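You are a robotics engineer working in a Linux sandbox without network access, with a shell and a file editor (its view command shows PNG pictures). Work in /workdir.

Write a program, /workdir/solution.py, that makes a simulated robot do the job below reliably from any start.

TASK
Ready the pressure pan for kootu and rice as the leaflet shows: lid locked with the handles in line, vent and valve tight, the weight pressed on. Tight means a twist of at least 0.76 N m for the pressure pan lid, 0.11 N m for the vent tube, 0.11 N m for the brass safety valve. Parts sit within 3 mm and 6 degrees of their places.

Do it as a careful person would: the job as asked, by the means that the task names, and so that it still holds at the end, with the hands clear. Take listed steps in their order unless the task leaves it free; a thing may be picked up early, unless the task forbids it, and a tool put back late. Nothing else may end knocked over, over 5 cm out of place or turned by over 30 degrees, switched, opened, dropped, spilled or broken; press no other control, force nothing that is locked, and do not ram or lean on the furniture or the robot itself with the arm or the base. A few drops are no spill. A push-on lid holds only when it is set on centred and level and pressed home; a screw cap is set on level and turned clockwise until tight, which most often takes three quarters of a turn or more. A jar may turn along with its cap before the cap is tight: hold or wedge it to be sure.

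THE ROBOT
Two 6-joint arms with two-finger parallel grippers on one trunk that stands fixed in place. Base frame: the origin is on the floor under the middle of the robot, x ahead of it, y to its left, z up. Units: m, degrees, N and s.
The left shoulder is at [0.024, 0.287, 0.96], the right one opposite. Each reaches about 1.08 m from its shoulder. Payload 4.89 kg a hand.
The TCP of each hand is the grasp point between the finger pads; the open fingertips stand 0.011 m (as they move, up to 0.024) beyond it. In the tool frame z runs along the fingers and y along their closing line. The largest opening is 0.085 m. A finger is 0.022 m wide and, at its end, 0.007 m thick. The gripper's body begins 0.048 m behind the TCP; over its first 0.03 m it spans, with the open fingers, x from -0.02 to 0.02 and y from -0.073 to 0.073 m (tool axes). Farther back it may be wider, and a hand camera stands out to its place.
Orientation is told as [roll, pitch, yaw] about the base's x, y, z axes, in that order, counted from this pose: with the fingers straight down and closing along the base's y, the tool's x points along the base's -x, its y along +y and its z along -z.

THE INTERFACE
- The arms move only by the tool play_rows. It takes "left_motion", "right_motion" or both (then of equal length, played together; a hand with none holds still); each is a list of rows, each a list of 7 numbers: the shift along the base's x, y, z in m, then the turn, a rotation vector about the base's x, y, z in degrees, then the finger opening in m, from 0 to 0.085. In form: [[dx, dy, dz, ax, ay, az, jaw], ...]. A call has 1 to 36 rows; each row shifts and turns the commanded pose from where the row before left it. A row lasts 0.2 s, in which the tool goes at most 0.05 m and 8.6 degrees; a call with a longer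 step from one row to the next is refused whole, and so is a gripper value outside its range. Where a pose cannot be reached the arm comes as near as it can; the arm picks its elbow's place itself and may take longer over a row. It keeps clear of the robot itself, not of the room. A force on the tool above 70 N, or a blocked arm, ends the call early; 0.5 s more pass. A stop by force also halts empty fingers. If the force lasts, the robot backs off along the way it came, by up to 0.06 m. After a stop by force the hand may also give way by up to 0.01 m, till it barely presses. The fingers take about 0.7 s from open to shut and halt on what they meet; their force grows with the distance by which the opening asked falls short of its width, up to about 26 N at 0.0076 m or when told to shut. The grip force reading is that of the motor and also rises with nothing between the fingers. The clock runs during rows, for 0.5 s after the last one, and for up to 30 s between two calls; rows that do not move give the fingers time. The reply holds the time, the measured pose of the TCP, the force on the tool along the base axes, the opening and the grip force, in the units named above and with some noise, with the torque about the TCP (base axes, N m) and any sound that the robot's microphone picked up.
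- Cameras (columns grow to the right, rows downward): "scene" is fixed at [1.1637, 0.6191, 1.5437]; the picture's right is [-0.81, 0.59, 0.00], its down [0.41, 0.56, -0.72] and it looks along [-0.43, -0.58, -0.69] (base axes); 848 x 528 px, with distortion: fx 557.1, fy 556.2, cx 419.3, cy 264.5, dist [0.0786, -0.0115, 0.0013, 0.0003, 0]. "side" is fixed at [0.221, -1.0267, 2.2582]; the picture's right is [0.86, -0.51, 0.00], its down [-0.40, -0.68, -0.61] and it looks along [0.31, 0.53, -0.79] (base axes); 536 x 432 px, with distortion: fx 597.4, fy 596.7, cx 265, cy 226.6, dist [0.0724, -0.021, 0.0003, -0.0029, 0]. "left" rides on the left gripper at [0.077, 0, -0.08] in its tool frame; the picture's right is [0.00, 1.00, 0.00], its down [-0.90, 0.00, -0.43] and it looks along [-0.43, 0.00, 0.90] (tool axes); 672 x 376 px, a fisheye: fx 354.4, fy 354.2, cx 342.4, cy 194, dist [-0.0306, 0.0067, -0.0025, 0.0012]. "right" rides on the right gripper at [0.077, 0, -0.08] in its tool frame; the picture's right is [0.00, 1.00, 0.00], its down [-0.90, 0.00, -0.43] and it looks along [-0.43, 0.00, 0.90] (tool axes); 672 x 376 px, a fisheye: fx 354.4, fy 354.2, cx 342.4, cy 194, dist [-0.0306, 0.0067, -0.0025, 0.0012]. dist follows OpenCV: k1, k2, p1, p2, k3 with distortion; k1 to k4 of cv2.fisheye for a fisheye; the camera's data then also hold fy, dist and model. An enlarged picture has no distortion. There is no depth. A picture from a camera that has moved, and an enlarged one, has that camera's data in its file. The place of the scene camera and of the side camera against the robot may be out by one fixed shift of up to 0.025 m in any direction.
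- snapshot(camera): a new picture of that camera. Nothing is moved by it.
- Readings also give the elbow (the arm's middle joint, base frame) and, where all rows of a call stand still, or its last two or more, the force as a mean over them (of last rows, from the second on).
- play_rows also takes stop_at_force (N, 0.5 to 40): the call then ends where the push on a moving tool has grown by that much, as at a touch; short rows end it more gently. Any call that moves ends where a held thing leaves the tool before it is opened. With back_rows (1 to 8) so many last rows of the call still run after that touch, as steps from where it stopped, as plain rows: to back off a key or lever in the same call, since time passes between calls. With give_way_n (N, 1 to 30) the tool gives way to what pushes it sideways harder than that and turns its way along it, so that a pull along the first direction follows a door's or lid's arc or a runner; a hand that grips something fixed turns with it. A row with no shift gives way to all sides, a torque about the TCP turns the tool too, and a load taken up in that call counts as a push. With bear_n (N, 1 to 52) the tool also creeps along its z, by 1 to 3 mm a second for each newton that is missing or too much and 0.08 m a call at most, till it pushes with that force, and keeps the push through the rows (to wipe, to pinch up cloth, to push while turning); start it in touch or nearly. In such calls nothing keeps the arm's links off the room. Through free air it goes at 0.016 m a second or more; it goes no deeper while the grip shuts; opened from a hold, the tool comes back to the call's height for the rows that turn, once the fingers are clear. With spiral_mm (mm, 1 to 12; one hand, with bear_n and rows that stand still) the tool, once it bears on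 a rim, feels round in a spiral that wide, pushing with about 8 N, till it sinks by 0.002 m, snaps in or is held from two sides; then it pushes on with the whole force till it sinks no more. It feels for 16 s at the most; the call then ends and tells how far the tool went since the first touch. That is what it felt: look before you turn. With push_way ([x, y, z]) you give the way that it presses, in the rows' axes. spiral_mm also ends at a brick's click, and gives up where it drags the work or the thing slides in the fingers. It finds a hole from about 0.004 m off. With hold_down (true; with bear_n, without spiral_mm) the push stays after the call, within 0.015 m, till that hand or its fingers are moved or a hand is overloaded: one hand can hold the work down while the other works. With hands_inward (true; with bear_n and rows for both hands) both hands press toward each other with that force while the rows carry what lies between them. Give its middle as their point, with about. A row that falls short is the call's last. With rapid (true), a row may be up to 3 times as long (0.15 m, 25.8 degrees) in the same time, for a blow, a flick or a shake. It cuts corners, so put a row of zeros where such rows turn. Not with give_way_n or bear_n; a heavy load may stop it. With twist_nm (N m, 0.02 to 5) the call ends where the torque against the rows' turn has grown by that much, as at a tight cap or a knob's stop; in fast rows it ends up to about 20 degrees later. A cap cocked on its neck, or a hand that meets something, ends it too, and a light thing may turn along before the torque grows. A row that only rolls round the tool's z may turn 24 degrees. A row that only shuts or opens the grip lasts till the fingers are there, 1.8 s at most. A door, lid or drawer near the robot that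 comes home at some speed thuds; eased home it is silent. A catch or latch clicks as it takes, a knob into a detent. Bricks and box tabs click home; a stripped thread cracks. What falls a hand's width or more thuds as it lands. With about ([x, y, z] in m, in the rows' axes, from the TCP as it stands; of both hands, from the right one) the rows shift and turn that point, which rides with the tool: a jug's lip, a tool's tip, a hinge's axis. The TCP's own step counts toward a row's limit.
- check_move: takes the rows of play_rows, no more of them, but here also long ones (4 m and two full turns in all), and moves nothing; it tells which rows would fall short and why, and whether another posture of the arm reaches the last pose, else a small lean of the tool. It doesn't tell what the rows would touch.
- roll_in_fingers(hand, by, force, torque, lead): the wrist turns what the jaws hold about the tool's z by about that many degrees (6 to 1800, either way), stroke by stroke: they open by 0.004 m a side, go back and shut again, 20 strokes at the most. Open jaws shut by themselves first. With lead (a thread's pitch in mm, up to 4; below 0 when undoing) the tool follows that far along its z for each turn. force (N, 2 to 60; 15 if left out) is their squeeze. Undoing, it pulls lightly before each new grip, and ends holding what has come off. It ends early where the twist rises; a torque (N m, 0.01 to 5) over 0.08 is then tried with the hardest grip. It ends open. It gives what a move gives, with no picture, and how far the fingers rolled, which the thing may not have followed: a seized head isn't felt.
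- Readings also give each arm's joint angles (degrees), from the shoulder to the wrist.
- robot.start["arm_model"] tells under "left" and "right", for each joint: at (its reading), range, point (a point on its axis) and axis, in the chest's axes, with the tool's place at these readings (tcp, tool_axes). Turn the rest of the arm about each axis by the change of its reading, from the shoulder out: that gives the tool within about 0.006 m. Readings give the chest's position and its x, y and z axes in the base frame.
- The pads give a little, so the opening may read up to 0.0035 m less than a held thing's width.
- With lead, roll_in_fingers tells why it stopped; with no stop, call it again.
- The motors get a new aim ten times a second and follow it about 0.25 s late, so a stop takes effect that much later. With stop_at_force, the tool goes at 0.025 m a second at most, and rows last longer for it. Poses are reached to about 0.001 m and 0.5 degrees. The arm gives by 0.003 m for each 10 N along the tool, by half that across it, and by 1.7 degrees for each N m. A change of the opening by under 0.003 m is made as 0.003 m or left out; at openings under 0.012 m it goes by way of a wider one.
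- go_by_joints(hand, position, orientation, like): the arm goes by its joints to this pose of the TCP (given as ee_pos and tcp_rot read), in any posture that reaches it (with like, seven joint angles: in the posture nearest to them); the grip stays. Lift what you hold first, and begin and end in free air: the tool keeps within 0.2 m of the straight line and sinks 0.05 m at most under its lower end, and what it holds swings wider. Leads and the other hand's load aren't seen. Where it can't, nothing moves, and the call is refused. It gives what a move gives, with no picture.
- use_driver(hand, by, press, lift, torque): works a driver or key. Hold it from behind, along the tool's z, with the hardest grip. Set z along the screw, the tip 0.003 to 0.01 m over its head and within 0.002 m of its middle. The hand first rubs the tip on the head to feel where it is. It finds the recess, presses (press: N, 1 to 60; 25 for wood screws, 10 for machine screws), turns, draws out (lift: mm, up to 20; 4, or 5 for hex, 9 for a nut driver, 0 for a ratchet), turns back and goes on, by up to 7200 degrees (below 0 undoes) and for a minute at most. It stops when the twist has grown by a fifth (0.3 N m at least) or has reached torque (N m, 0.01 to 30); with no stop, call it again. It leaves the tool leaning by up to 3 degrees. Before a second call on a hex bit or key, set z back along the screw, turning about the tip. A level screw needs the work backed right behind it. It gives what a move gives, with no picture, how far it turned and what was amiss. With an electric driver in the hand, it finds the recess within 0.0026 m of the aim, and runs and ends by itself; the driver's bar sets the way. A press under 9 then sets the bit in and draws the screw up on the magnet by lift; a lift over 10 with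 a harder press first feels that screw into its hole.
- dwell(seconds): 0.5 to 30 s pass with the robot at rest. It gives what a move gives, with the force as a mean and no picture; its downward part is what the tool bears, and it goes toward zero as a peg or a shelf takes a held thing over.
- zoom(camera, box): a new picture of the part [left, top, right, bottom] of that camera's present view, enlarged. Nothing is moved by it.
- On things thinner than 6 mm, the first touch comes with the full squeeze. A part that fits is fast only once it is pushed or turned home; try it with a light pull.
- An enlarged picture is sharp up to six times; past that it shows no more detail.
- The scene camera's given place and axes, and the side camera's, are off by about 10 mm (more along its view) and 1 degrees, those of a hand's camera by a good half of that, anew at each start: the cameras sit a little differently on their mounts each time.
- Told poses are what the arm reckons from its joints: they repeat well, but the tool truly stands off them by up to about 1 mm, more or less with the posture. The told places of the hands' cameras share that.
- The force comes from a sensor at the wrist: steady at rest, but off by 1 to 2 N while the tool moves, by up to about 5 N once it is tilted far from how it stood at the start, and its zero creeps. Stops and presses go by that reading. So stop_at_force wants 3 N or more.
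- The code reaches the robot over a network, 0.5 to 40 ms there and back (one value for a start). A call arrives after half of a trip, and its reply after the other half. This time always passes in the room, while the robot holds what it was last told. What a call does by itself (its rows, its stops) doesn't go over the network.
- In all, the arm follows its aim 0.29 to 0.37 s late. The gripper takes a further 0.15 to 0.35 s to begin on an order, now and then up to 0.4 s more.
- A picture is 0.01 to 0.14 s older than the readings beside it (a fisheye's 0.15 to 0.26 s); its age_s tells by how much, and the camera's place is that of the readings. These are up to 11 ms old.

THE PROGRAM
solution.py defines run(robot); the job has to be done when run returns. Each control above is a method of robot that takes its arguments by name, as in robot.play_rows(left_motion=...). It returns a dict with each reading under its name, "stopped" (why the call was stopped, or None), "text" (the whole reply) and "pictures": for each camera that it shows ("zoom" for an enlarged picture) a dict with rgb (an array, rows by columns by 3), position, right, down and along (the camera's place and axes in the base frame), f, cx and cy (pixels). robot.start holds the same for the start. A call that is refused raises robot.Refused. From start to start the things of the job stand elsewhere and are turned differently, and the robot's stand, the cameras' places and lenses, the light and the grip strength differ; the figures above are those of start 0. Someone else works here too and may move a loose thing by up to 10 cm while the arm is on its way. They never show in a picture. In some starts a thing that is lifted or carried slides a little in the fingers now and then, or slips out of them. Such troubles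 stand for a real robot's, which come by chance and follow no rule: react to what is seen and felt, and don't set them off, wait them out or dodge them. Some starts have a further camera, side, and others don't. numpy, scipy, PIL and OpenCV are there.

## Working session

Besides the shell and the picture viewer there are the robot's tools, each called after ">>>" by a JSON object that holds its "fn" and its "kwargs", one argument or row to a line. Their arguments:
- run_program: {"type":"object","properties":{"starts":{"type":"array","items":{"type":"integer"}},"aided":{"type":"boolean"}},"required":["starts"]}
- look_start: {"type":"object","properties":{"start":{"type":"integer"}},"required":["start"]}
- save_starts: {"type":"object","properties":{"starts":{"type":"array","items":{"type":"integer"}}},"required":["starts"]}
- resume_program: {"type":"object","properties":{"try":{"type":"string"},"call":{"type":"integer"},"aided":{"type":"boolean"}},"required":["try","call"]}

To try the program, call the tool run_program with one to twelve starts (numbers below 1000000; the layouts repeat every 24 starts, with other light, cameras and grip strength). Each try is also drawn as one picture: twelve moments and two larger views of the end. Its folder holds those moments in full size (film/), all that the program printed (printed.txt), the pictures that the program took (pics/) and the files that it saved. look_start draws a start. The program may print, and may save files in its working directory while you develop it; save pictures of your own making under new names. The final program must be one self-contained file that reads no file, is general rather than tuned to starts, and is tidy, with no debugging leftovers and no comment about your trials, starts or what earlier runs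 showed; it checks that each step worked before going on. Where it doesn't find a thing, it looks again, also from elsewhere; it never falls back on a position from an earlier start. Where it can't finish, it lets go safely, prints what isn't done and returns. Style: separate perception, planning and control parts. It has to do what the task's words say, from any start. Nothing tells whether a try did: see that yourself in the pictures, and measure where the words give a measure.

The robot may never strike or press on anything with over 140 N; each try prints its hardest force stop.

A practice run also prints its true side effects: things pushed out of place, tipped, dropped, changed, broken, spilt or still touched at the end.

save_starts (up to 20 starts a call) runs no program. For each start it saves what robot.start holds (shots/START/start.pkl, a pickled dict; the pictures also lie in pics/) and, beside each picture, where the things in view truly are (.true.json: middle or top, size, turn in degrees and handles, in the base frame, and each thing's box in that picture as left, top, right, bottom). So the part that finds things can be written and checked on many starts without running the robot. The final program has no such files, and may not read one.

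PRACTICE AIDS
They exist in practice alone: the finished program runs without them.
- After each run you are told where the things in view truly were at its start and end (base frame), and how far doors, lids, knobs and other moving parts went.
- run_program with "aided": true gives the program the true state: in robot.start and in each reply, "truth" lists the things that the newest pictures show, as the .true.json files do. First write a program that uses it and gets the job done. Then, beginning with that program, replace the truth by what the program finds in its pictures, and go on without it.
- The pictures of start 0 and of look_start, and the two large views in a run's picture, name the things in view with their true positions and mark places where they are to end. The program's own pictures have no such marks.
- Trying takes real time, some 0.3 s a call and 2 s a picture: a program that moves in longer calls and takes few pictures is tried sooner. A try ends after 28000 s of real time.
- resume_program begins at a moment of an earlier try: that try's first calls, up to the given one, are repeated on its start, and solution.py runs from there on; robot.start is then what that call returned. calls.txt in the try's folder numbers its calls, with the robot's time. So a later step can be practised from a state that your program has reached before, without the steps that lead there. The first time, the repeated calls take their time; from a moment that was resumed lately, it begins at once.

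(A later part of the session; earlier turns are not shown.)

```bash
cd /workdir && cat src/6_task.py
```

```text
# ======================================================================================
# The job
# ======================================================================================

LOOSE_THINGS = {"right": (TRIVET, RICE, CABBAGE, COVER),
                "left": (LID, RED_WASHER, VENT, BLACK_WASHER, VALVE, WEIGHT)}
LOOKOUTS = {"right": [(x, y, 1.08) for x, y in ((0.68, -0.24), (0.80, -0.42), (0.78, -0.05), (0.66, -0.46),
                                                (0.82, -0.24), (0.62, 0.0), (0.56, -0.3), (0.68, 0.12))],
            "left": [(x, y, 1.02) for x, y in ((0.66, 0.32), (0.66, 0.50), (0.66, 0.14), (0.80, 0.42),
                                               (0.80, 0.24), (0.55, 0.32), (0.70, -0.04))]}
PARKED = {"right": hand_pose((0.48, -0.40, 1.08)), "left": hand_pose((0.48, 0.42, 1.08))}
# distance (as a share of the usual one), yaw, slant, ahead, aside
CALIBRATION_VIEWS = ((1, 0, 0, 17, 0), (1, 85, 0, 12, 0), (1.5, 30, 0, 17, 20), (1, 0, 28, 17, 0),
                     (1.5, -30, 0, 32, -10), (1, -85, 0, 12, 0))
LID_TWIST = 1.3                   # N m, against the 0.76 asked for
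LID_START = 30.0                  # the angle between the handles at which the lid is set on
LID_RESTART = 46.0                # turned back out of the lugs, it runs free a while before they take again
NUT_TWISTS = (0.18, 0.18, 0.15, 0.13)       # N m, against the 0.11 asked for; a weak grip slips first
THREAD_LEAD = 1.25                # mm
STACK = {TRIVET: 0.005, RICE: 0.012, CABBAGE: 0.051, COVER: 0.090}      # feet above the pan's foot
TOLERANCE, ANGLE_TOLERANCE = 0.003, 6.0
WORK_YAW = 55.0                   # the left hand's yaw over the lid


class Job:
    def __init__(self, robot):
        self.robot = robot
        self.left, self.right = Hand(robot, "left"), Hand(robot, "right")
        self.known = {}           # where each thing was last seen
        self.taken = {}           # where each thing was last picked up
        self.misses = Counter()   # how often the fingers have failed to grip each thing
        self.regrips = Counter()  # how often each thing has slid so far that it was gripped anew
        self.placed = set()       # what has been let go of at its seat
        self.stack = {}           # the poses of the things in the pan, in the pan's frame
        self.home = None          # where the pan stood before it was drawn near

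    def steps(self):
        return [("the right hand's camera checked", self.right, lambda: self.get_ready(self.right, TRIVET)),
                ("the pan drawn within reach", self.right, self.draw_pan),
                ("the trivet in the pan", self.right, lambda: self.put_in_pan(TRIVET)),
                ("the rice pan on the trivet", self.right, lambda: self.put_in_pan(RICE)),
                ("the cabbage pan on the rice pan", self.right, lambda: self.put_in_pan(CABBAGE)),
                ("the cover on the cabbage pan", self.right, lambda: self.put_in_pan(COVER)),
                ("the left hand's camera checked", self.left, lambda: self.get_ready(self.left, RED_WASHER)),
                ("the pan held by its handle", self.right, self.steady_pan),
                ("the lid set on", self.left, self.put_lid),
                ("the lid locked", self.left, self.lock_lid),
                ("the red washer on its stud", self.left, lambda: self.put_washer(RED_WASHER, VENT_STUD)),
                ("the vent tube tight", self.left, lambda: self.screw_on(VENT, VENT_STUD)),
                ("the black washer on its stud", self.left, lambda: self.put_washer(BLACK_WASHER, VALVE_STUD)),
                ("the safety valve tight", self.left, lambda: self.screw_on(VALVE, VALVE_STUD)),
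                ("the weight pressed on", self.left, self.put_weight),
                ("the pan back in its place", self.right, self.return_pan)]

    # ---- moving and looking ----------------------------------------------------------

    def obstacles(self, but=None):
        return np.vstack([np.zeros((0, 4))] + [columns(shape, pose) for shape, pose in self.known.items()
                                                if shape is not but])

    def move(self, hand, goal, jaw=None, but=None):
        """Take a hand to a pose, over whatever lies between."""
        hand.jaw = hand.jaw if jaw is None else jaw
        hand.go(*route(hand.side, hand.pose, hand.wound, goal, hand.hull(), self.obstacles(but)))

    def move_near(self, hand, goal):
        """Take a hand to a pose for looking, or as near to it as is clear and within reach."""
        hand.jaw = hand.jaw if hand.holds else 0.085
        for _ in range(2):
            goal = within_reach(hand.side, clear_above(goal, hand.hull(), self.obstacles()), 0.012)
        self.move(hand, goal)

    def view_of(self, hand, shape, pose, yaw=0.0, margin=0.012):
        """An enlarged view of a thing from nearly straight above."""
        middle = pose @ shape.pivot
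        distance, ahead = (0.165, 5) if shape.small else (0.10 + 1.7 * shape.radius, 21)
        self.move_near(hand, viewing_pose(middle, distance, yaw, ahead=ahead))
        return hand.look(middle, shape.radius + margin)

    def survey(self, hand, lookout, wanted):
        """Note where the loose things of a hand's side lie; gives the candidates for one of them."""
        self.move_near(hand, hand_pose(lookout))
        view, found = hand.look(), []
        for shape in dict.fromkeys((*LOOSE_THINGS[hand.side], PAN, wanted)):
            if shape is wanted or not (shape in self.known or shape is hand.holds):
                fits = [fit for fit in candidates(view, shape, shape.rest_z)
                        if shape is PAN or spare_reach(hand.side, fit.pose.p) > -0.07]
                if self.stack and shape is not PAN:
                    fits = [fit for fit in fits if apart(fit.pose, self.known[PAN]) > PAN.radius]
                if fits and fits[0].merit > (0.35 if shape in self.known else 0.27):
                    self.known[shape] = fits[0].pose.at_height(shape.rest_z)
                if shape is wanted:
                    found = [fit for fit in fits[:2] if fit.merit > 0.12]
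        return found

    def guesses(self, hand, shape):
        """Where a thing may lie: its last place, then what the lookouts show, clear sightings first."""
        lookouts, faint = list(LOOKOUTS[hand.side]), []
        if shape in self.known:
            x, y, _ = self.known[shape].p
            lookouts.insert(0, (x - 0.06, y, 1.02))
            yield self.known[shape]
        for lookout in lookouts:
            fits = self.survey(hand, lookout, shape)
            faint += [fit for fit in fits if fit.merit < 0.27]
            yield from (fit.pose for fit in fits if fit.merit >= 0.27)
        yield from (fit.pose for fit in sorted(faint, key=lambda fit: -fit.merit)[:8])

    def find(self, hand, shape):
        """A close view of a thing and its pose in it; the thing is searched for where need be."""
        for guess in self.guesses(hand, shape):
            guess, yaw = levelled(shape, guess).at_height(shape.rest_z), 0.0
            if shape in GRIPS:
                guess = self.handiest(hand, shape, guess)
                yaw = np.clip(upright(guess @ GRIPS[shape].tool).yaw, -YAW_LIMIT, YAW_LIMIT)
            view = self.view_of(hand, shape, guess, yaw, 0.02)
            if hand.calibrated:
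                fit = resting_pose(view, shape, guess)
            else:
                fit = locate(view, shape, guess, 0.018, 6, ASKEW, span(0.028, 0.007))
            if fit.sure:
                self.known[shape] = fit.pose
                return view, fit.pose
        raise Trouble(f"the {shape.name} was not found")

    def get_ready(self, hand, shape):
        """Learn how a hand's camera sits on its mount, from views of one thing."""
        other = self.left if hand is self.right else self.right
        self.move(other, PARKED[other.side])
        hand.correction, sightings, misfit = Pose([0, 0, 0]), [], 0.0
        _, pose = self.find(hand, shape)
        for share, *angles in CALIBRATION_VIEWS:
            middle = pose.at_height(shape.rest_z) @ shape.pivot
            self.move_near(hand, viewing_pose(middle, share * (0.15 + shape.radius), *angles))
            view = hand.look(middle, shape.radius + 0.025)
            fit = locate(view, shape, pose, 0.028, 0, ASKEW, span(0.007, 0.007))
            if fit.sure:
                sightings.append((view, fit))
                hand.correction, pose, misfit = calibrate(sightings, shape)
        if len(sightings) < len(CALIBRATION_VIEWS) - 1:
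            raise Trouble(f"the {shape.name} was not seen well enough")
        if misfit > 0.0006:
            raise Trouble(f"the views of the {shape.name} do not agree")
        hand.calibrated, self.known[shape] = True, pose

    # ---- picking and carrying --------------------------------------------------------

    def handiest(self, hand, shape, pose):
        """The pose by which to grip a thing; after a failed grip, the hand comes from another side."""
        yaw = (0, 90, 45, -45, -90)[self.misses[shape] % 5]
        return best_turn(hand.side, shape, pose, self.obstacles(shape), yaw)

    def pick(self, hand, shape):
        grip = GRIPS[shape]
        above, pose = self.find(hand, shape)
        pose, leans = self.handiest(hand, shape, pose), pose.tilt > 1.5
        self.move(hand, (pose @ grip.tool).raised(grip.hover), grip.opening, but=shape)
        near = self.look_at_grip(hand, shape, pose)
        freedom = LOOSE if leans else UPRIGHT
        pose = refine([above, near], shape, pose, freedom, 0.0012 / near.pixel_size(pose.p)).pose
        if not locate(near, shape, pose, 0.0015, 0, freedom).good:
            raise Trouble(f"the {shape.name} is no longer where it was seen")
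        self.taken[shape] = pose if leans else levelled(shape, pose)
        self.misses[shape] += 1
        self.grasp(hand, shape, self.taken[shape])
        self.misses[shape] -= 1
        hand.rise(0.025)

    def grasp(self, hand, shape, pose):
        """Come down on a thing from right above it, and grip it."""
        grip = GRIPS[shape]
        tool = pose @ grip.tool
        if hand.lower_to(tool):
            if hand.pose.p[2] > tool.p[2] + 0.003:
                raise Trouble(f"the fingers met something on the way to the {shape.name}")
            hand.rise(0.002)
        hand.shut(shape, pose, grip.width)
        hand.load.p[1] = grip.tool.inverse().p[1]       # the closing fingers centre it
        del self.known[shape]
        self.placed.discard(shape)

    @staticmethod
    def look_at_grip(hand, shape, pose):
        if shape.small:
            return hand.look(pose @ shape.pivot, 0.012 + max(shape.radius, 0.45 * shape.height))
        return hand.look()

    def see_load(self, hand, view):
        """Measure how the held thing sits in the fingers, and leave it out of later fits in that view."""
        shape, expected = hand.holds, hand.pose @ hand.load
        fit = held_pose(view, shape, expected, hand.pose @ GRIPS[shape].pinch, GRIPS[shape].sag)
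        if not fit.good:
            raise Trouble(f"the {shape.name} is not seen well in the fingers")
        hand.load = hand.pose.inverse() @ fit.pose
        play = (0.004 if shape.small else 0.009) * (1 + self.regrips[shape] / 2)
        if norm(fit.pose.p - expected.p) > play or hand.width > hand.held_width + 0.0011:
            self.regrips[shape] += 1
            raise Trouble(f"the {shape.name} has slid in the fingers")
        view.block(shape, fit.pose)

    def set_down(self, hand, seat, slack=0.003, force=4.0):
        """Lower the held thing onto its seat, and make sure that it got there."""
        tool = seat @ hand.load.inverse()
        hand.go(tool.at_height(hand.pose.p[2]))
        if not hand.lower_to(tool.raised(0.009), force + 1):
            hand.lower_to(tool.raised(-0.006), force, 0.0015)
        if hand.pose.p[2] > tool.p[2] + slack:
            raise Trouble(f"the {hand.holds.name} caught on its way down")

    def leave(self, hand, seat):
        shape = hand.holds
        hand.open(GRIPS[shape].release)
        self.known[shape] = seat
        self.placed.add(shape)

    def put_back(self, hand):
        """Set the held thing down where it was picked up."""
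        shape, place = hand.holds, self.taken[hand.holds]
        self.move(hand, place.raised(0.025) @ hand.load.inverse())
        self.set_down(hand, place, 0.02)
        hand.open(GRIPS[shape].opening)
        self.known[shape] = place
        hand.rise(GRIPS[shape].hover)

    # ---- the pan ---------------------------------------------------------------------

    def find_pan(self, hand):
        view, pose = self.find(hand, PAN)
        self.known[PAN] = on_table(PAN, refine([view], PAN, pose, UPRIGHT).pose, view.camera.p)
        return view, self.known[PAN]

    def see_pan(self, view):
        """The pan's pose as a view shows it; it must still stand where it was found."""
        fit = locate(view, PAN, self.known[PAN], 0.006, 2, UPRIGHT)
        if not fit.good or apart(fit.pose, self.known[PAN]) > 0.004:
            raise Trouble("the pan is no longer where it was seen")
        return levelled(PAN, fit.pose)

    def hold_pan(self):
        hand = self.right
        _, pan = self.find_pan(hand)
        self.move(hand, (pan @ PAN_HANDLE_TOOL).raised(0.06), 0.06)
        view = hand.look()
        if view.brightness(pan @ HANDLE_END) > 0.6 * view.brightness(pan @ BESIDE_HANDLE_END):
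            raise Trouble("the pan is no longer where it was seen")
        if hand.lower_to(pan @ PAN_HANDLE_TOOL, 6):
            raise Trouble("the fingers met something on the way to the pan's handle")
        hand.shut(PAN, pan, PAN_HANDLE_WIDTH)

    def slide_pan(self, goal):
        """Slide the held pan over the table, and let go of it."""
        hand = self.right
        hand.go(hand.pose.shifted((goal.p - (hand.pose @ hand.load).p) * [1, 1, 0]), stride=0.012)
        self.known[PAN] = (hand.pose @ hand.load).at_height(TABLE_Z)
        hand.open(0.06)
        hand.go(hand.pose.raised(0.09))

    def overlook_pan(self):
        """A view of the table before the pan; it also tells at which of the six lugs the handle is."""
        hand = self.right
        _, pan = self.find_pan(hand)
        self.move_near(hand, viewing_pose(pan.p - [0.17, 0, 0], 0.42, ahead=22))
        view = hand.look()
        turned = turned_by_marks(view, PAN, pan)
        if abs(wrap(turned.yaw - pan.yaw)) > 10:
            self.known[PAN] = turned
            self.find_pan(hand)
        return view

    def draw_pan(self):
        view = self.overlook_pan()
        hand, pan = self.right, self.known[PAN]
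        if reach_lacking(pan) < 0.004:
            return
        places = grid(pan.p[0] + np.arange(-0.42, 0.1, 0.004), pan.p[1] + span(0.26, 0.004), [TRAY_Z])
        goal = work_place(pan, places, *table_map(view, places))
        if apart(goal, pan) > 0.004:
            self.hold_pan()
            self.home = self.home or self.known[PAN]
< truncated lines 280-310 >
...shape], 180)

    def is_in_pan(self, shape):
        """Look for a thing in the pan, and note how it sits there."""
        hand = self.right
        aslant, pan = self.find_pan(hand)
        mouth = pan @ PAN.pivot
        for distance, yaw in ((0.25, -110), (0.28, -65)):
            self.move_near(hand, viewing_pose(mouth, distance, yaw, -18, 18))
            above = hand.look(mouth, PAN.radius + 0.008)
            fit = locate(above, shape, self.seat_in_pan(shape), 0.012, 8, UPRIGHT, (0.0, 0.004))
            if fit.sure:
                pose, around = fit.pose, self.see_pan(above)
                if shape in (CABBAGE, COVER):
                    pose = leaning_pose([aslant, above], shape, pose)
                    around = levelled(PAN, refine([aslant, above], PAN, around, UPRIGHT).pose)
                self.stack[shape] = around.inverse() @ levelled(shape, pose)
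                self.known[shape] = pan @ around.inverse() @ pose
                return True
        return False

    def miss_in_pan(self, shape):
        """How far a thing sits from its seat, as a share of what is allowed."""
        pose = self.stack[shape]
        proud = 0.0 if shape is RICE else max(0.0, pose.p[2] - STACK[shape])
        return max(norm(pose.p[:2]) / TOLERANCE * (1.0 if shape in (TRIVET, RICE) else 0.8),
                   np.hypot(apart(pose, self.support_of(shape)), 1.3 * proud) / TOLERANCE,
                   1.2 * self.known[shape].tilt / ANGLE_TOLERANCE,
                   abs(wrap(pose.yaw, 180)) / ANGLE_TOLERANCE * (shape is TRIVET))

    def put_in_pan(self, shape):
        if shape in self.taken:
            self.draw_pan()
        there = shape in self.taken and self.is_in_pan(shape)
        if not there:
            self.pick(self.right, shape)
            self.lower_into_pan(shape)
            there = self.is_in_pan(shape)
        for allowed in (0.7, 0.75, 0.85, 1.0):
            if not there:
                raise Trouble(f"the {shape.name} is not seen in the pan")
            if self.miss_in_pan(shape) < allowed:
                return
            if shape is RICE:
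                self.nudge_rice()
            else:
                self.shift_in_pan(shape)
            there = self.is_in_pan(shape)
        raise Trouble(f"the {shape.name} does not sit in its place")

    def lower_into_pan(self, shape):
        """An inner pan goes in far side first: the hand is too wide to follow it straight down."""
        hand = self.right
        self.move(hand, self.seat_in_pan(shape).at_height(TABLE_Z + PAN.height + 0.018)
                  @ hand.load.inverse())
        view = hand.look()
        self.see_load(hand, view)
        self.see_pan(view)
        seat = self.seat_in_pan(shape)
        if shape is RICE:
            tool = dipped(seat, 13.0, 0.023) @ hand.load.inverse()
            hand.go(tool.raised(PAN.height))
            if hand.lower_to(tool.raised(0.009), 5):
                raise Trouble("the rice pan caught on its way down")
            hand.lower_to(tool, 3, 0.0015)
        elif shape is CABBAGE:
            sag = Pose(UP, FINGERS_DOWN @ hand.load.R).tilt
            self.set_down(hand, dipped(seat, max(2.0, sag), 0.008), 0.007, 5.5)
        else:
            self.set_down(hand, seat, 0.007)
        self.leave(hand, seat)
        self.back_out_of_pan()

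    def back_out_of_pan(self):
        hand = self.right
        out = hand.pose.at_height(TABLE_Z + 0.15)
        hand.go(hand.pose @ Pose(-UP * 0.02), out, stride=0.015)
        hand.go(within_reach(hand.side, hand_pose(out.p + UP * 0.01, upright(out).yaw)))

    def shift_in_pan(self, shape):
        """Grip a thing where it lies in the pan, and set it over onto its seat."""
        hand, grip, seat, lying = self.right, GRIPS[shape], self.seat_in_pan(shape), self.known[shape]
        pose = as_gripped(grip, lying if shape.period else lying @ level_pose([0, 0, 0], seat.yaw - lying.yaw))
        pose = pose.shifted(room_in_pan(self.known[PAN], pose @ grip.tool))
        if shape is CABBAGE:
            pose, seat = leaning_in(pose), leaning_in(seat)
        self.move(hand, (pose @ grip.tool).at_height(TABLE_Z + 0.16), grip.release)
        self.grasp(hand, shape, pose)
        tool = seat @ hand.load.inverse()
        clear = max(hand.pose.p[2], tool.p[2]) + 0.0035 + shape.radius * np.radians(lying.tilt)
        hand.go(hand.pose.at_height(clear), tool.at_height(clear))
        hand.lower_to(tool, 3, 0.0015)
        self.leave(hand, seat)
        self.back_out_of_pan()

    def nudge_rice(self):
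        """Push the rice pan to its seat with the shut fingers, from inside its wall."""
        hand, rice = self.right, self.known[RICE]
        miss = (self.seat_in_pan(RICE).p - levelled(RICE, rice).p) * [1, 1, 0]
        tool, way = nudging_pose(rice, unit(miss))
        self.move(hand, tool.at_height(TABLE_Z + 0.15), 0.0)
        if not hand.lower_to(tool):
            hand.feel(unit(miss) * way + miss, 9, 0.001)
            hand.go(tool, stride=0.005)
        self.back_out_of_pan()

    # ---- the lid ---------------------------------------------------------------------

    def put_lid(self):
        hand = self.left
        if LID not in self.placed:
            _, pan = self.find_pan(hand)
            self.pick(hand, LID)
            seat = pan @ level_pose(UP * LID_FOOT, LID_START)
            self.move(hand, seat.raised(0.022) @ hand.load.inverse())
            self.see_load(hand, hand.look())
            self.set_down(hand, seat)
            self.placed.add(LID)
            self.known[LID] = seat
            hand.swivel(seat.p, -10, bear_n=10)
            self.leave(hand, hand.pose @ hand.load)
            hand.rise(0.03)
        self.see_lid()

    def see_lid(self, yaw=0.0):
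        hand, guess = self.left, self.known[LID]
        fit = locate(self.view_of(hand, LID, guess, yaw), LID, guess, 0.006, 25, UPRIGHT)
        if not fit.good or fit.pose.p[2] > TABLE_Z + LID_FOOT + 0.004:
            raise Trouble("the lid is not seen down on the pan")
        self.known[LID] = levelled(LID, fit.pose).at_height(TABLE_Z + LID_FOOT)
        return self.known[LID]

    def between_handles(self, lid):
        return wrap(lid.yaw - self.known[PAN].yaw)

    def lock_lid(self):
        """Turn the lid home; if it comes tight off the line, undo it and begin from farther back."""
        self.see_lid()
        start = None
        for allowed in (3.5, 4.5, ANGLE_TOLERANCE):
            twist = self.turn_lid(start)
            between = self.between_handles(self.see_lid(WORK_YAW))
            if abs(between) < allowed:
                return print(f"The lid is locked with {twist:.2f} N m, {between:.1f} degrees off the line.")
            start = LID_RESTART if start is None else np.clip(start - between, LID_START, 2 * LID_START)
        raise Trouble("the handles are not in line")

    def turn_lid(self, start):
        """Turn the lid by its handle, first back to an angle if one is given; gives the twist reached."""
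        hand, grip, lid = self.left, LID_HANDLE_GRIP, self.known[LID]
        tool = lid @ grip.tool
        self.move(hand, tool.raised(grip.hover), grip.opening)
        if hand.lower_to(tool):
            raise Trouble("the fingers met something on the way to the lid's handle")
        hand.rest(3)
        free_force, twists = hand.force, [0.0]
        hand.shut(LID, lid, grip.width)
        if start is not None:
            hand.swivel(lid.p, start - self.between_handles(lid))
        while np.mean(twists[-2:]) < LID_TWIST:
            between = self.between_handles(hand.pose @ hand.load)
            step = 0.6 if abs(between) < 4 or twists[-1] > 0.65 else 1.8
            if twists[-1] >= LID_TWIST:
                hand.rest(3)
            elif between < -21 or len(twists) > 120 or hand.swivel(lid.p, -step):
                raise Trouble("the lid does not come tight")
            twists.append(hand.twist_about(lid.p, free_force))
            self.known[LID] = hand.pose @ hand.load
        hand.open(grip.release)
        hand.rise(grip.hover)
        return np.mean(twists[-2:])

    # ---- the fittings on the lid -----------------------------------------------------

    def measure(self, shape, guess):
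        """The pose of a fitting on the lid, from two views with the empty left hand."""
        hand = self.left
        above = self.view_of(hand, shape, guess, WORK_YAW)
        first = locate(above, shape, guess, 0.005, 30, UPRIGHT).pose.at_height(guess.p[2])
        middle = first @ shape.pivot
        self.move_near(hand, viewing_pose(middle, 0.165, WORK_YAW, ahead=33))
        aslant = self.look_at_grip(hand, shape, first)
        fit = max((refine([above, aslant], shape, first.raised(z), UPRIGHT, 0.001 / aslant.pixel_size(middle))
                   for z in (0.0, 0.003, 0.006)), key=lambda fit: fit.edges)
        if not fit.good:
            self.placed.discard(shape)
            raise Trouble(f"the {shape.name} is not seen on the lid")
        self.known[shape] = level_pose(fit.pose.p, WORK_YAW)
        return self.known[shape]

    def slip_over(self, shape, top, depth):
        """Lower a small part over the top of a stud or tube, by that depth at most."""
        hand = self.left
        self.pick(hand, shape)
        for spiral in (2, 3, 4):
            self.move(hand, top.raised(0.018) @ hand.load.inverse())
            self.see_load(hand, self.look_at_grip(hand, shape, hand.pose @ hand.load))
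            tool = top @ hand.load.inverse()
            hand.go(tool.raised(0.003), stride=0.01)
            hand.settle(tool)
            hand.lower_to(tool.p[2] - depth, 3, max(0.001, depth / 15))
            enough = 0.0035
            if tool.p[2] - hand.pose.p[2] < enough:
                if "sank" in str(hand.rest(5, bear_n=5, spiral_mm=spiral)):
                    enough = 0.002
            if tool.p[2] - hand.pose.p[2] >= enough:
                return self.leave(hand, hand.pose @ hand.load)
            hand.rise(0.012)
        raise Trouble(f"the {shape.name} does not go on")

    def put_washer(self, washer, stud):
        hand = self.left
        if washer not in self.placed:
            seat = self.measure(stud, self.known[LID] @ Pose(SEATS[stud]))
            self.slip_over(washer, seat.raised(stud.height), 0.005)
            hand.rise(0.03)
        seat = self.known[stud]
        fit = locate(self.view_of(hand, washer, seat, WORK_YAW), washer, seat, 0.004, 0, LOOSE)
        if not fit.good or apart(fit.pose, seat) > 0.002:
            self.placed.discard(washer)
            raise Trouble(f"the {washer.name} does not lie around its stud")

    def screw_on(self, nut, stud):
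        hand, grip, seat = self.left, GRIPS[nut], self.known[stud]
        if nut in self.placed:
            self.move(hand, (self.known[nut] @ grip.tool).raised(grip.hover), grip.release, but=nut)
            if hand.lower_to(self.known[nut] @ grip.tool):
                raise Trouble(f"the fingers met something on the way to the {nut.name}")
            hand.call("roll_in_fingers", hand=hand.side, by=-240, force=30, lead=-THREAD_LEAD)
        else:
            self.slip_over(nut, seat.raised(stud.height), 0.008)
            hand.settle(seat)
        for twist in NUT_TWISTS:
            reply = hand.call("roll_in_fingers", hand=hand.side, by=1800, force=30, torque=twist,
                              lead=THREAD_LEAD)
            if reply["stopped"]:
                break
        hand.rise(nut.height + 0.01)
        gap = self.measure(nut, seat.raised(0.002)).p[2] - seat.p[2] - 0.002
        if "torque" not in str(reply["stopped"]) or gap > TOLERANCE:
            raise Trouble(f"the {nut.name} does not come tight")
        print(f"The {nut.name} is down on its washer and holds {twist} N m.")

    def put_weight(self):
        hand, vent = self.left, self.known[VENT]
        seat = vent.raised(WEIGHT_FOOT)
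        if WEIGHT not in self.placed:
            hand.heard = ""
            self.slip_over(WEIGHT, vent.raised(VENT.height), 0.028)
        tool = hand_pose(seat.p + UP * (WEIGHT.height + fingertip(0)), WORK_YAW)
        self.move(hand, tool.raised(0.02))
        hand.open(0.0)
        hand.touch_down(0.023)
        for push in (10, 20, 30, 40, 51):
            if "snap" not in hand.heard:
                hand.rest(7, bear_n=push)
        home = "snap" in hand.heard or hand.pose.p[2] < tool.p[2] + 0.0007
        hand.rise(0.03)
        if not home:
            raise Trouble("the weight does not snap on")

    # ---- when a step fails -----------------------------------------------------------

    def recover(self, hand):
        """Empty a hand and get it clear after a mishap, so that the step can be tried afresh."""
        if hand.holds in GRIPS and hand.holds not in self.placed:
            try:
                hand.rise(0.03)
                return self.put_back(hand)
            except Trouble as trouble:
                print(f"Trouble: {trouble}.")
                if hand.holds:
                    hand.lower_to(TABLE_Z)
        if hand.jaw == 0:
            hand.open(min(0.085, max(hand.width + 0.009, 0.0125)))
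        with suppress(Trouble):
            hand.rise(0.04)

    def note_slip(self, shape, pose):
        """A lost thing is looked for first right below where it left the fingers."""
        self.known[shape] = levelled(shape, pose).at_height(shape.rest_z)
        if shape is LID and apart(pose, self.known[PAN]) < 0.03:
            self.known[LID] = self.known[LID].at_height(TABLE_Z + LID_FOOT)
            self.placed.add(LID)

    def attempt(self, hand, step, tries=5):
        """Try a step till it works; a slip, which tells nothing about the step, counts for less."""
        while True:
            try:
                return step()
            except Trouble as trouble:
                print(f"Trouble: {trouble}.")
                if isinstance(trouble, Slip):
                    self.note_slip(trouble.shape, trouble.pose)
                self.recover(hand)
                tries -= 0.5 if isinstance(trouble, Slip) else 1
                if tries <= 0:
                    raise

    def stand_down(self):
        """Let go of everything safely and take the hands away."""
        actions = [lambda hand=hand: self.recover(hand) for hand in (self.left, self.right)
                   if hand.holds in GRIPS]
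        for action in (*actions, self.return_pan):
            try:
                action()
            except (Trouble, self.robot.Refused) as trouble:
                print(f"Trouble: {trouble}.")


def run(robot):
    job = Job(robot)
    steps = job.steps()
    for done, (_, hand, step) in enumerate(steps):
        try:
            job.attempt(hand, step)
        except (Trouble, robot.Refused) as trouble:
            job.stand_down()
            print(f"Stopped, since {trouble}. Not done: {'; '.join(s[0] for s in steps[done:])}.")
            return
    print("The pressure pan is ready.")
```

```bash
cd /workdir && sed -n 278,312p src/6_task.py && cat src/2_shapes.py src/4_planning.py
```

```text
            self.hold_pan()
            self.home = self.home or self.known[PAN]
            self.slide_pan(goal)
            _, pan = self.find_pan(hand)
        if reach_lacking(pan) > 0.008:
            raise Trouble("the pan does not stand within reach of both hands")

    def steady_pan(self):
        self.draw_pan()
        self.hold_pan()

    def return_pan(self):
        hand = self.right
        self.move(self.left, PARKED["left"], 0.085)
        if hand.holds is PAN:
            self.slide_pan(self.home or self.known[PAN])
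        self.move(hand, PARKED["right"], 0.085)

    # ---- what goes into the pan ------------------------------------------------------

    def support_of(self, shape):
        """The pose, in the pan's frame, of what a thing in the pan rests on."""
        index = list(STACK).index(shape)
        return self.stack[list(STACK)[index - 1]] if index else Pose([0, 0, 0])

    def seat_in_pan(self, shape):
        """A thing's pose at its seat, with its gripped side turned to the right hand.

        The seat lies halfway between the middle of what bears the thing and of what surrounds it.
        """
        around = self.stack[TRIVET] if shape in (CABBAGE, COVER) else Pose([0, 0, 0])
        offset = (self.support_of(shape).p + around.p) * [0.5, 0.5, 0]
        return self.known[PAN] @ level_pose(offset + UP * STACK[shape], 180)

    def is_in_pan(self, shape):
# ======================================================================================
# The shapes of the things: each in its own frame, z up from its foot, x along its handle
# ======================================================================================

TABLE_Z = 0.740
TRAY_Z = 0.744


class Ring:
    """A level circular edge.

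    side: keep only the half near (1) or far from (-1) the eye; gap: the angle left out at a handle.
    """

    def __init__(self, radius, z, x=0.0, y=0.0, side=0, count=None, gap=0.0):
        self.radius, self.middle, self.side = radius, vec(x, y, z), side
        self.round = x == 0 and y == 0 and side <= 0
        count = count or int(np.clip(radius * 4000, 16, 120))
        angles = np.radians(gap / 2 + (np.arange(count) + 0.5) * (360 - gap) / count)
        self.outward = np.c_[np.cos(angles), np.sin(angles), np.zeros(count)]

    def samples(self, eye):
        outward = self.outward[self.side * (self.outward @ (eye - self.middle) - self.radius) >= 0]
        return self.middle + self.radius * outward, np.cross(UP, outward)


class Flanks:
    """The two outlines of an upright cylinder."""

    round = False

    def __init__(self, radius, low, high, x=0.0):
        self.radius, self.x = radius, x
        self.heights = np.linspace(low, high, max(4, int((high - low) / 0.0025)))

    def samples(self, eye):
        bearing = np.arctan2(eye[1], eye[0] - self.x)
        spread = np.arccos(min(1.0, self.radius / np.hypot(eye[0] - self.x, eye[1])))
        points = np.array([[self.x + self.radius * np.cos(a), self.radius * np.sin(a), z]
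                           for a in (bearing - spread, bearing + spread) for z in self.heights])
        return points, np.tile(UP, (len(points), 1))


class Line:
    """Straight edges through a row of corners."""

    round = False

    def __init__(self, corners, spacing=0.004):
        corners = np.array(corners, float)
        points, tangents = [], []
        for a, b in zip(corners[:-1], corners[1:]):
            count = max(2, int(norm(b - a) / spacing))
            points += [a + (b - a) * (k + 1) / (count + 1) for k in range(count)]
            tangents += [unit(b - a)] * count
        self.fixed = np.array(points), np.array(tangents)

    def samples(self, eye):
        return self.fixed


def polar(radius, angle, z):
    return turn_z(angle) @ vec(radius, 0, z)


def circlet(radius, z, count=8):
    return np.array([polar(radius, 360 * k / count, z) for k in range(count)])


def mirrored(corners):
    return [Line(corners), Line(np.array(corners) * [1, -1, 1])]


class Shape:
    """What a thing looks like.

    edges: its sharp edges; colours: (colour, points) that hold however it is turned about z;
    marks: the same for points that turn with it; period: the turn after which it looks alike;
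    columns: upright cylinders (x, radius, top) that hold it.
    """

    def __init__(self, name, radius, height, edges, colours=(), marks=(), period=0,
                 rest_z=TRAY_Z, pivot_z=None, columns=None):
        self.name, self.radius, self.height, self.edges = name, radius, height, edges
        self.colours = [(colour, np.array(points, float)) for colour, points in colours]
        self.marks = [(colour, np.array(points, float)) for colour, points in marks]
        self.period, self.rest_z, self.small = period, rest_z, radius < 0.03
        self.columns = columns or [(0, radius, height)]
        self.pivot = vec(0, 0, height / 2 if pivot_z is None else pivot_z)

    def samples(self, eye, round_only=False):
        found = [edge.samples(eye) for edge in self.edges if edge.round or not round_only]
        return np.concatenate([f[0] for f in found]), np.concatenate([f[1] for f in found])


def pan_shape():
    z, edges = 0.112, [Ring(0.0841, 0.112)]
    for lug in range(0, 360, 60):
        edges += [Line([polar(0.0968, lug + a, z) for a in np.linspace(-15.4, 8.6, 7)]),
                  Line([polar(0.0898, lug + a, z) for a in np.linspace(12, 41, 7)]),
                  Line([polar(0.0968, lug + 8.6, z), polar(0.0898, lug + 11.4, z)], 0.0012),
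                  Line([polar(0.0968, lug - 15.4, z), polar(0.0898, lug - 18.4, z)], 0.0012)]
    handle = [(x, y, 0.106) for x in np.linspace(0.115, 0.215, 6) for y in (-0.009, 0.009)]
    return Shape("pressure pan", 0.097, z, edges, [("plain", circlet(0.087, z, 12))],
                 [("black", handle)], period=360, rest_z=TABLE_Z, pivot_z=z,
                 columns=[(0, 0.097, z)] + [(x, 0.02, 0.108) for x in np.linspace(0.11, 0.215, 6)])


def trivet_shape():
    z, edges = 0.007, [Ring(0.0788, 0.0068), Ring(0.0635, 0.0068, count=40)]
    for radius, count in ((0.016, 6), (0.033, 12), (0.050, 18)):
        edges += [Ring(0.0036, z, x, y, count=8) for x, y, _ in circlet(radius, z, count)]
    grips = [(x, y, 0.095) for x in (-0.072, 0.072) for y in (-0.006, 0, 0.006)]
    return Shape("trivet", 0.079, 0.100, edges, [("plain", circlet(0.073, z, 12))],
                 [("black", grips)], period=180, pivot_z=z)


def inner_pan_shape(name, colour):
    food = np.vstack([circlet(0.028, 0.031, 5), circlet(0.046, 0.031, 11)])
    return Shape(name, 0.066, 0.044, [Ring(0.0662, 0.0436), Ring(0.0643, 0.0442)],
                 [(colour, food), ("not spot", circlet(0.004, 0.025, 5))], pivot_z=0.044)


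def stud_edges(boss, stud, top, x=0.0, z=0.0):
    return [Ring(boss, z, x), Flanks(stud, z + 0.003, z + top - 0.002, x),
            Ring(stud - 0.0009, z + top, x)]


VENT_SEAT = vec(0, 0, 0.0378)
VALVE_SEAT = vec(-0.050, 0, 0.036)


def lid_shape():
    edges = [Ring(0.0996, 0.0123, gap=32)]
    edges += stud_edges(0.0118, 0.004, 0.0118, VENT_SEAT[0], VENT_SEAT[2])
    edges += stud_edges(0.0134, 0.005, 0.0116, VALVE_SEAT[0], VALVE_SEAT[2])
    edges += mirrored([(0.082, 0.0246, 0.030), (0.099, 0.0241, 0.0298), (0.118, 0.0199, 0.029),
                       (0.136, 0.0172, 0.0283), (0.162, 0.0145, 0.026)])
    handle = [(x, y, 0.028) for x in np.linspace(0.09, 0.21, 6) for y in (-0.009, 0.009)]
    return Shape("lid", 0.101, 0.050, edges, [("plain", circlet(0.088, 0.015, 12))],
                 [("black", handle)], period=360,
                 columns=[(0, 0.101, 0.020), (0, 0.078, 0.038), (0, 0.006, 0.05), (-0.05, 0.006, 0.05)]
                 + [(x, 0.022, 0.032) for x in np.linspace(0.1, 0.215, 6)])


def washer_edges(outer, inner):
    return [Ring(outer, 0.0005, side=1), Ring(outer, 0.0015, side=-1),
            Ring(inner, 0.0015, side=1, count=24), Ring(inner, 0.0005, side=-1, count=24)]


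def washer_shape(name, colour, outer, inner):
    return Shape(name, outer, 0.002, washer_edges(outer, inner),
                 [(colour, circlet((outer + inner) / 2, 0.002)),
                  ("not " + colour, np.vstack([circlet(outer + 0.004, 0.002), circlet(0, 0.002)]))],
                 rest_z=0.753)


def vent_shape():
    edges = [Ring(0.003, 0.042, count=24), Ring(0.0013, 0.042), Flanks(0.0046, 0.015, 0.038),
             Line([polar(0.0099, a, 0.013) for a in range(0, 361, 60)], 0.0012)]
    top = np.vstack([circlet(0.0068, 0.013), circlet(0.002, 0.042, 3)])
    return Shape("vent tube", 0.0098, 0.042, edges,
                 [("steel", top), ("not steel", circlet(0.017, 0.013))], period=60)


PAN = pan_shape()
TRIVET = trivet_shape()
RICE = inner_pan_shape("rice pan", "grey")
CABBAGE = inner_pan_shape("cabbage pan", "green")
COVER = Shape("cover", 0.067, 0.023, [Ring(0.0669, 0.006, side=-1), Ring(0.0087, 0.021, side=-1)],
              [("black", circlet(0.004, 0.023, 5)), ("plain", circlet(0.058, 0.007, 12))], pivot_z=0.007)
LID = lid_shape()
RED_WASHER = washer_shape("red washer", "red", 0.01096, 0.0043)
BLACK_WASHER = washer_shape("black washer", "black", 0.01296, 0.0053)
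VENT = vent_shape()
VALVE = Shape("safety valve", 0.0125, 0.016,
              [Ring(0.00292, 0.0158, count=40), Ring(0.0123, 0.0132), Ring(0.0122, 0.004, side=1)],
              [("brass", circlet(0.0075, 0.015)), ("not brass", circlet(0.019, 0.012))])
WEIGHT = Shape("weight", 0.0115, 0.046,
               [Ring(0.0108, 0.0444), Ring(0.0109, 0.0271, side=1), Ring(0.0109, 0.025, side=1),
                Flanks(0.011, 0.032, 0.044), Flanks(0.0113, 0.002, 0.024)],
               [("black", np.vstack([circlet(0.007, 0.046), circlet(0, 0.046)])),
                ("not black", circlet(0.019, 0.040))])
VENT_STUD = Shape("vent stud", 0.012, 0.012, stud_edges(0.0118, 0.004, 0.0118))
VALVE_STUD = Shape("valve stud", 0.0135, 0.012, stud_edges(0.0134, 0.005, 0.0116))
HANDLE_END = grid([0.232], span(0.008, 0.004), [0.096, 0.100, 0.104])
BESIDE_HANDLE_END = grid([0.232], [-0.027, -0.023, 0.023, 0.027], [0.096, 0.100, 0.104])
SEATS = {VENT_STUD: VENT_SEAT, VALVE_STUD: VALVE_SEAT}


# ======================================================================================
# Planning: reach, grips, routes and where the pan has to stand
# ======================================================================================

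ARM_BASES = {"left": vec(0.06, 0.42), "right": vec(0.06, -0.42)}
CAMERA_PLACE = vec(0.077, 0, -0.08)
YAW_LIMIT = 122
LID_FOOT = 0.105                  # the height of the closed lid's foot above the pan's
WEIGHT_FOOT = 0.0205              # that of the weight's foot above the vent tube's


def spare_reach(side, p):
    """How much farther out an upright hand could go at that height."""
    stretch = np.sqrt(max(0.817 ** 2 - (p[2] - 0.718) ** 2, 0)) + 0.1
    return np.hypot(stretch, 0.134) - norm(p[:2] - ARM_BASES[side])


def within_reach(side, pose, spare=0.006):
    """The pose, drawn in toward the shoulder as far as an upright hand needs."""
    short = max(0.0, spare - spare_reach(side, pose.p))
    return pose.shifted(np.r_[unit(ARM_BASES[side] - pose.p[:2]) * short, 0])


def upright(tool):
    """A tool pose with its axes swapped so that z points up and the yaw is the hand's."""
    return Pose(tool.p, tool.R @ FINGERS_DOWN)


def viewing_pose(target, distance, yaw=0.0, slant=0.0, ahead=17.0, aside=0.0):
    """The tool pose whose camera sees the target so many degrees off the fingers' direction."""
    pose = hand_pose([0, 0, 0], yaw, slant)
    sight = turn([aside, -ahead, 0]) @ UP
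    return pose.shifted(target - pose @ (CAMERA_PLACE + distance * sight))


class Grip:
    """How a thing is held: the fingertips' place and the hand's yaw in the thing's frame.

    opening, release: the fingers' gap before and after; hover: the height of the last look;
    sag: how far the thing's own weight may tip it in the fingers;
    droop: how much lower it may come to hang if it slides.
    """

    def __init__(self, tips, width, opening, release, hover, yaw=0.0, sag=0.0, droop=0.006):
        self.tool = hand_pose(vec(*tips) + UP * fingertip(width), yaw)
        self.pinch = Pose(UP * (fingertip(width) - 0.006))      # in the tool's axes
        self.width, self.opening, self.release = width, opening, release
        self.hover, self.sag, self.droop = hover, sag, droop


WALL_GRIP = Grip((0, -0.0645, 0.031), 0.0038, 0.022, 0.0125, 0.030, sag=6, droop=0.036)
GRIPS = {TRIVET: Grip((-0.0645, 0, 0.086), 0.0221, 0.040, 0.031, 0.030, sag=1.5, droop=0.02),
         RICE: WALL_GRIP,
         CABBAGE: WALL_GRIP,
         COVER: Grip((0, 0, 0.0115), 0.0174, 0.036, 0.030, 0.030),
         LID: Grip((-0.0255, 0, 0.0390), 0.0582, 0.075, 0.072, 0.028, yaw=90, sag=1.5, droop=0.012),
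         RED_WASHER: Grip((0, 0, -0.0058), 0.0221, 0.036, 0.032, 0.024),
         BLACK_WASHER: Grip((0, 0, -0.0058), 0.0259, 0.040, 0.036, 0.024),
         VENT: Grip((0, 0, 0.002), 0.0189, 0.034, 0.028, 0.048),
         VALVE: Grip((0, 0, 0.0025), 0.0250, 0.040, 0.034, 0.026),
         WEIGHT: Grip((0, 0, 0.028), 0.0221, 0.038, 0.036, 0.030)}
LID_HANDLE_GRIP = Grip((0.094, 0, 0.017), 0.0499, 0.062, 0.064, 0.035, yaw=180)
PAN_HANDLE_WIDTH = 0.0317
PAN_HANDLE_TOOL = hand_pose((0.207, 0, 0.087), 180, 70) @ Pose(-UP * fingertip(PAN_HANDLE_WIDTH))


def hand_hull(opening):
    """Points on the underside of the fingers, knuckles, body and camera, in the tool's axes."""
    tip, half = fingertip(opening), opening / 2

    def both(*ys):
        return np.r_[ys, np.negative(ys)]

    return np.vstack([grid(both(0.011), both(half, half + 0.014), [tip]),
                      grid(span(0.02, 0.02), both(0, half + 0.015, half + 0.03), [tip - 0.040]),
                      grid(span(0.04, 0.02), span(0.06, 0.02), [tip - 0.066]),
                      grid([0.06, 0.08, 0.1], span(0.04, 0.02), [-0.060])])


def columns(shape, pose):
    """A thing as upright cylinders: rows of x, y, radius and top."""
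    return np.array([[*(pose @ vec(x, 0, 0))[:2], radius, pose.p[2] + top]
                     for x, radius, top in shape.columns])


def underside(shape):
    return np.vstack([circlet(radius * share, 0, max(6, int(300 * radius * share))) + [x, 0, 0]
                      for x, radius, _ in shape.columns for share in (0.5, 1.0)])


def headroom(points, obstacles, margin):
    """How far the points could sink before one comes within the margin of an obstacle."""
    near = norm(points[:, None, :2] - obstacles[:, :2]) < obstacles[:, 2] + margin
    return np.where(near, points[:, 2:] - obstacles[:, 3], 1.0).min(initial=1.0)


def clear_above(pose, hull, obstacles):
    return pose.raised(max(0.0, 0.012 - headroom(pose @ hull, obstacles, 0.015)))


def best_turn(side, shape, pose, obstacles, liked_yaw):
    """Among the poses in which a thing looks alike, the one whose grip suits the hand best."""
    grip, step = GRIPS[shape], shape.period or 15
    hull = hand_hull(grip.opening)

    def cost(option):
        tool = option @ grip.tool
        yaw = upright(tool).yaw
        tight = sum(headroom(tool @ hull, obstacles, m) < 0.003 for m in (0.002, 0.006, 0.012, 0.02))
        short = max(0.0, 0.02 - spare_reach(side, tool.p + UP * grip.hover))
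        return 1e4 * (abs(yaw) > YAW_LIMIT) + 150 * tight + 2e4 * short + abs(yaw - liked_yaw)

    first = pose if shape.period else pose @ level_pose([0, 0, 0], -pose.yaw)
    return min((first @ level_pose([0, 0, 0], a) for a in range(0, 360, step)), key=cost)


def posture(tool, near_yaw=0.0):
    """A tool pose as place, lean and yaw, in which motions are straight."""
    pose = upright(tool)
    return np.r_[pose.p, swing(pose.R[:, 2]), near_yaw + wrap(pose.yaw - near_yaw)]


def pose_of(state):
    return Pose(state[:3], turn(state[3:6]) @ turn_z(state[6]) @ FINGERS_DOWN)


def route(side, start, yaw, goal, hull, obstacles):
    """Waypoints that lead up, across at a height that clears the obstacles, and down."""
    z = max(start.p[2], goal.p[2])
    ends = posture(start.at_height(z), yaw), posture(goal.at_height(z))
    z = max(clear_above(pose_of(state), hull, obstacles).p[2] for state in np.linspace(*ends, 30))
    return [within_reach(side, end.at_height(z)) for end in (start, goal)
            if z > end.p[2] + 0.002] + [goal]


def path_rows(start, yaw, waypoints, stride, sweep):
    """The steps (shift, turn) along the waypoints, eased in and out on each stretch."""
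    rows, here, last = [], posture(start, yaw), start
    for waypoint in waypoints:
        change = posture(waypoint) - here
        length = max(norm(change[:3]) / stride, (norm(change[3:6]) + abs(change[6])) / sweep)
        shares = np.r_[0.5, np.ones(int(length)), 0.5] if length > 0.5 else np.ones(1)
        for share in np.cumsum(shares) / shares.sum():
            pose = pose_of(here + share * change)
            rows.append(np.r_[pose.p - last.p, turn_vector(pose.R @ last.R.T)])
            last = pose
        here = here + change
    return rows


def levelled(shape, pose):
    """The level pose nearest to a fitted one."""
    return level_pose(pose @ shape.pivot - shape.pivot, pose.yaw)


def on_table(shape, pose, eye):
    """The level pose on the table that lies on the same line of sight as a fitted one."""
    sight, level = pose @ shape.pivot - eye, levelled(shape, pose)
    return level.shifted(sight * (TABLE_Z - level.p[2]) / sight[2])


def dipped(seat, angle, height):
    """An inner pan with only its far side down on its seat, and its axis over the seat at that height."""
    pose = seat.turned(turn(-angle * seat.R[:, 0]), seat.p + UP * height)
    return pose.raised(seat.p[2] - (pose @ vec(0, 0.062, 0))[2])


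def as_gripped(grip, pose):
    """The pose that a leaning thing takes between fingers that close along a level line."""
    closing = pose.R @ grip.tool.R[:, 1]
    righting = np.degrees(np.cross(closing, unit(closing * [1, 1, 0])))
    return pose.turned(turn(righting), (pose @ grip.tool @ grip.pinch).p)


def leaning_in(pose):
    """An inner pan's pose as turned about its gripped rim, so that the hand leans off the pan's wall."""
    return pose.turned(turn(-2.5 * pose.R[:, 0]), pose @ vec(0, -0.0645, 0.036))


def room_in_pan(pan, tool):
    """The shift that keeps the fingers off the pan's wall."""
    outward = (tool.p - pan.p) * [1, 1, 0]
    return -unit(outward) * max(0.0, norm(outward) - 0.063)


def nudging_pose(rice, direction):
    """The shut hand inside the rice pan, leaning off the pan's wall, and its free way to the rice pan's."""
    bearing = np.degrees(np.arctan2(direction[1], direction[0]))
    yaw = wrap(bearing, 180)
    slant = 14 if abs(yaw - bearing) < 1 else -14
    way, half_finger, wall = 0.006, 0.0108, 0.0638
    tips = rice @ vec(0, 0, 0.036) + direction * (wall - half_finger - way)
    return hand_pose(tips, yaw, slant) @ Pose(-UP * fingertip(0)), way


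def reach_lacking(pan):
    """By how much the hands fall short of working upright, with some reach to spare, on a pan there."""
    return max(0.010 - spare_reach("left", pan @ vec(VALVE_SEAT[0], 0, 0.21)),
               0.012 - spare_reach("right", pan @ vec(0, 0, 0.18)), 0.0)


def work_place(pan, places, seen, wood, tray):
    """The nearest pose of the pan, on the table and off the trays, that both hands reach upright."""
    lane = np.abs(places[:, 1] - pan.p[1]) < 0.11
    edge = np.percentile(places[wood & lane, 0], 0.5)
    best, least = pan, np.inf
    for shift in grid(np.arange(0, -0.33, -0.005), span(0.13, 0.005), [0]):
        pose = pan.shifted(shift)
        near = norm(places[:, :2] - pose.p[:2]) < 0.099
        if pose.p[0] < edge + 0.07 or (tray & near).sum() > 2:
            continue
        cost = 20 * reach_lacking(pose) + norm(shift * [1, 1.5, 0])
        if cost < least:
            best, least = pose, cost
    return best
```

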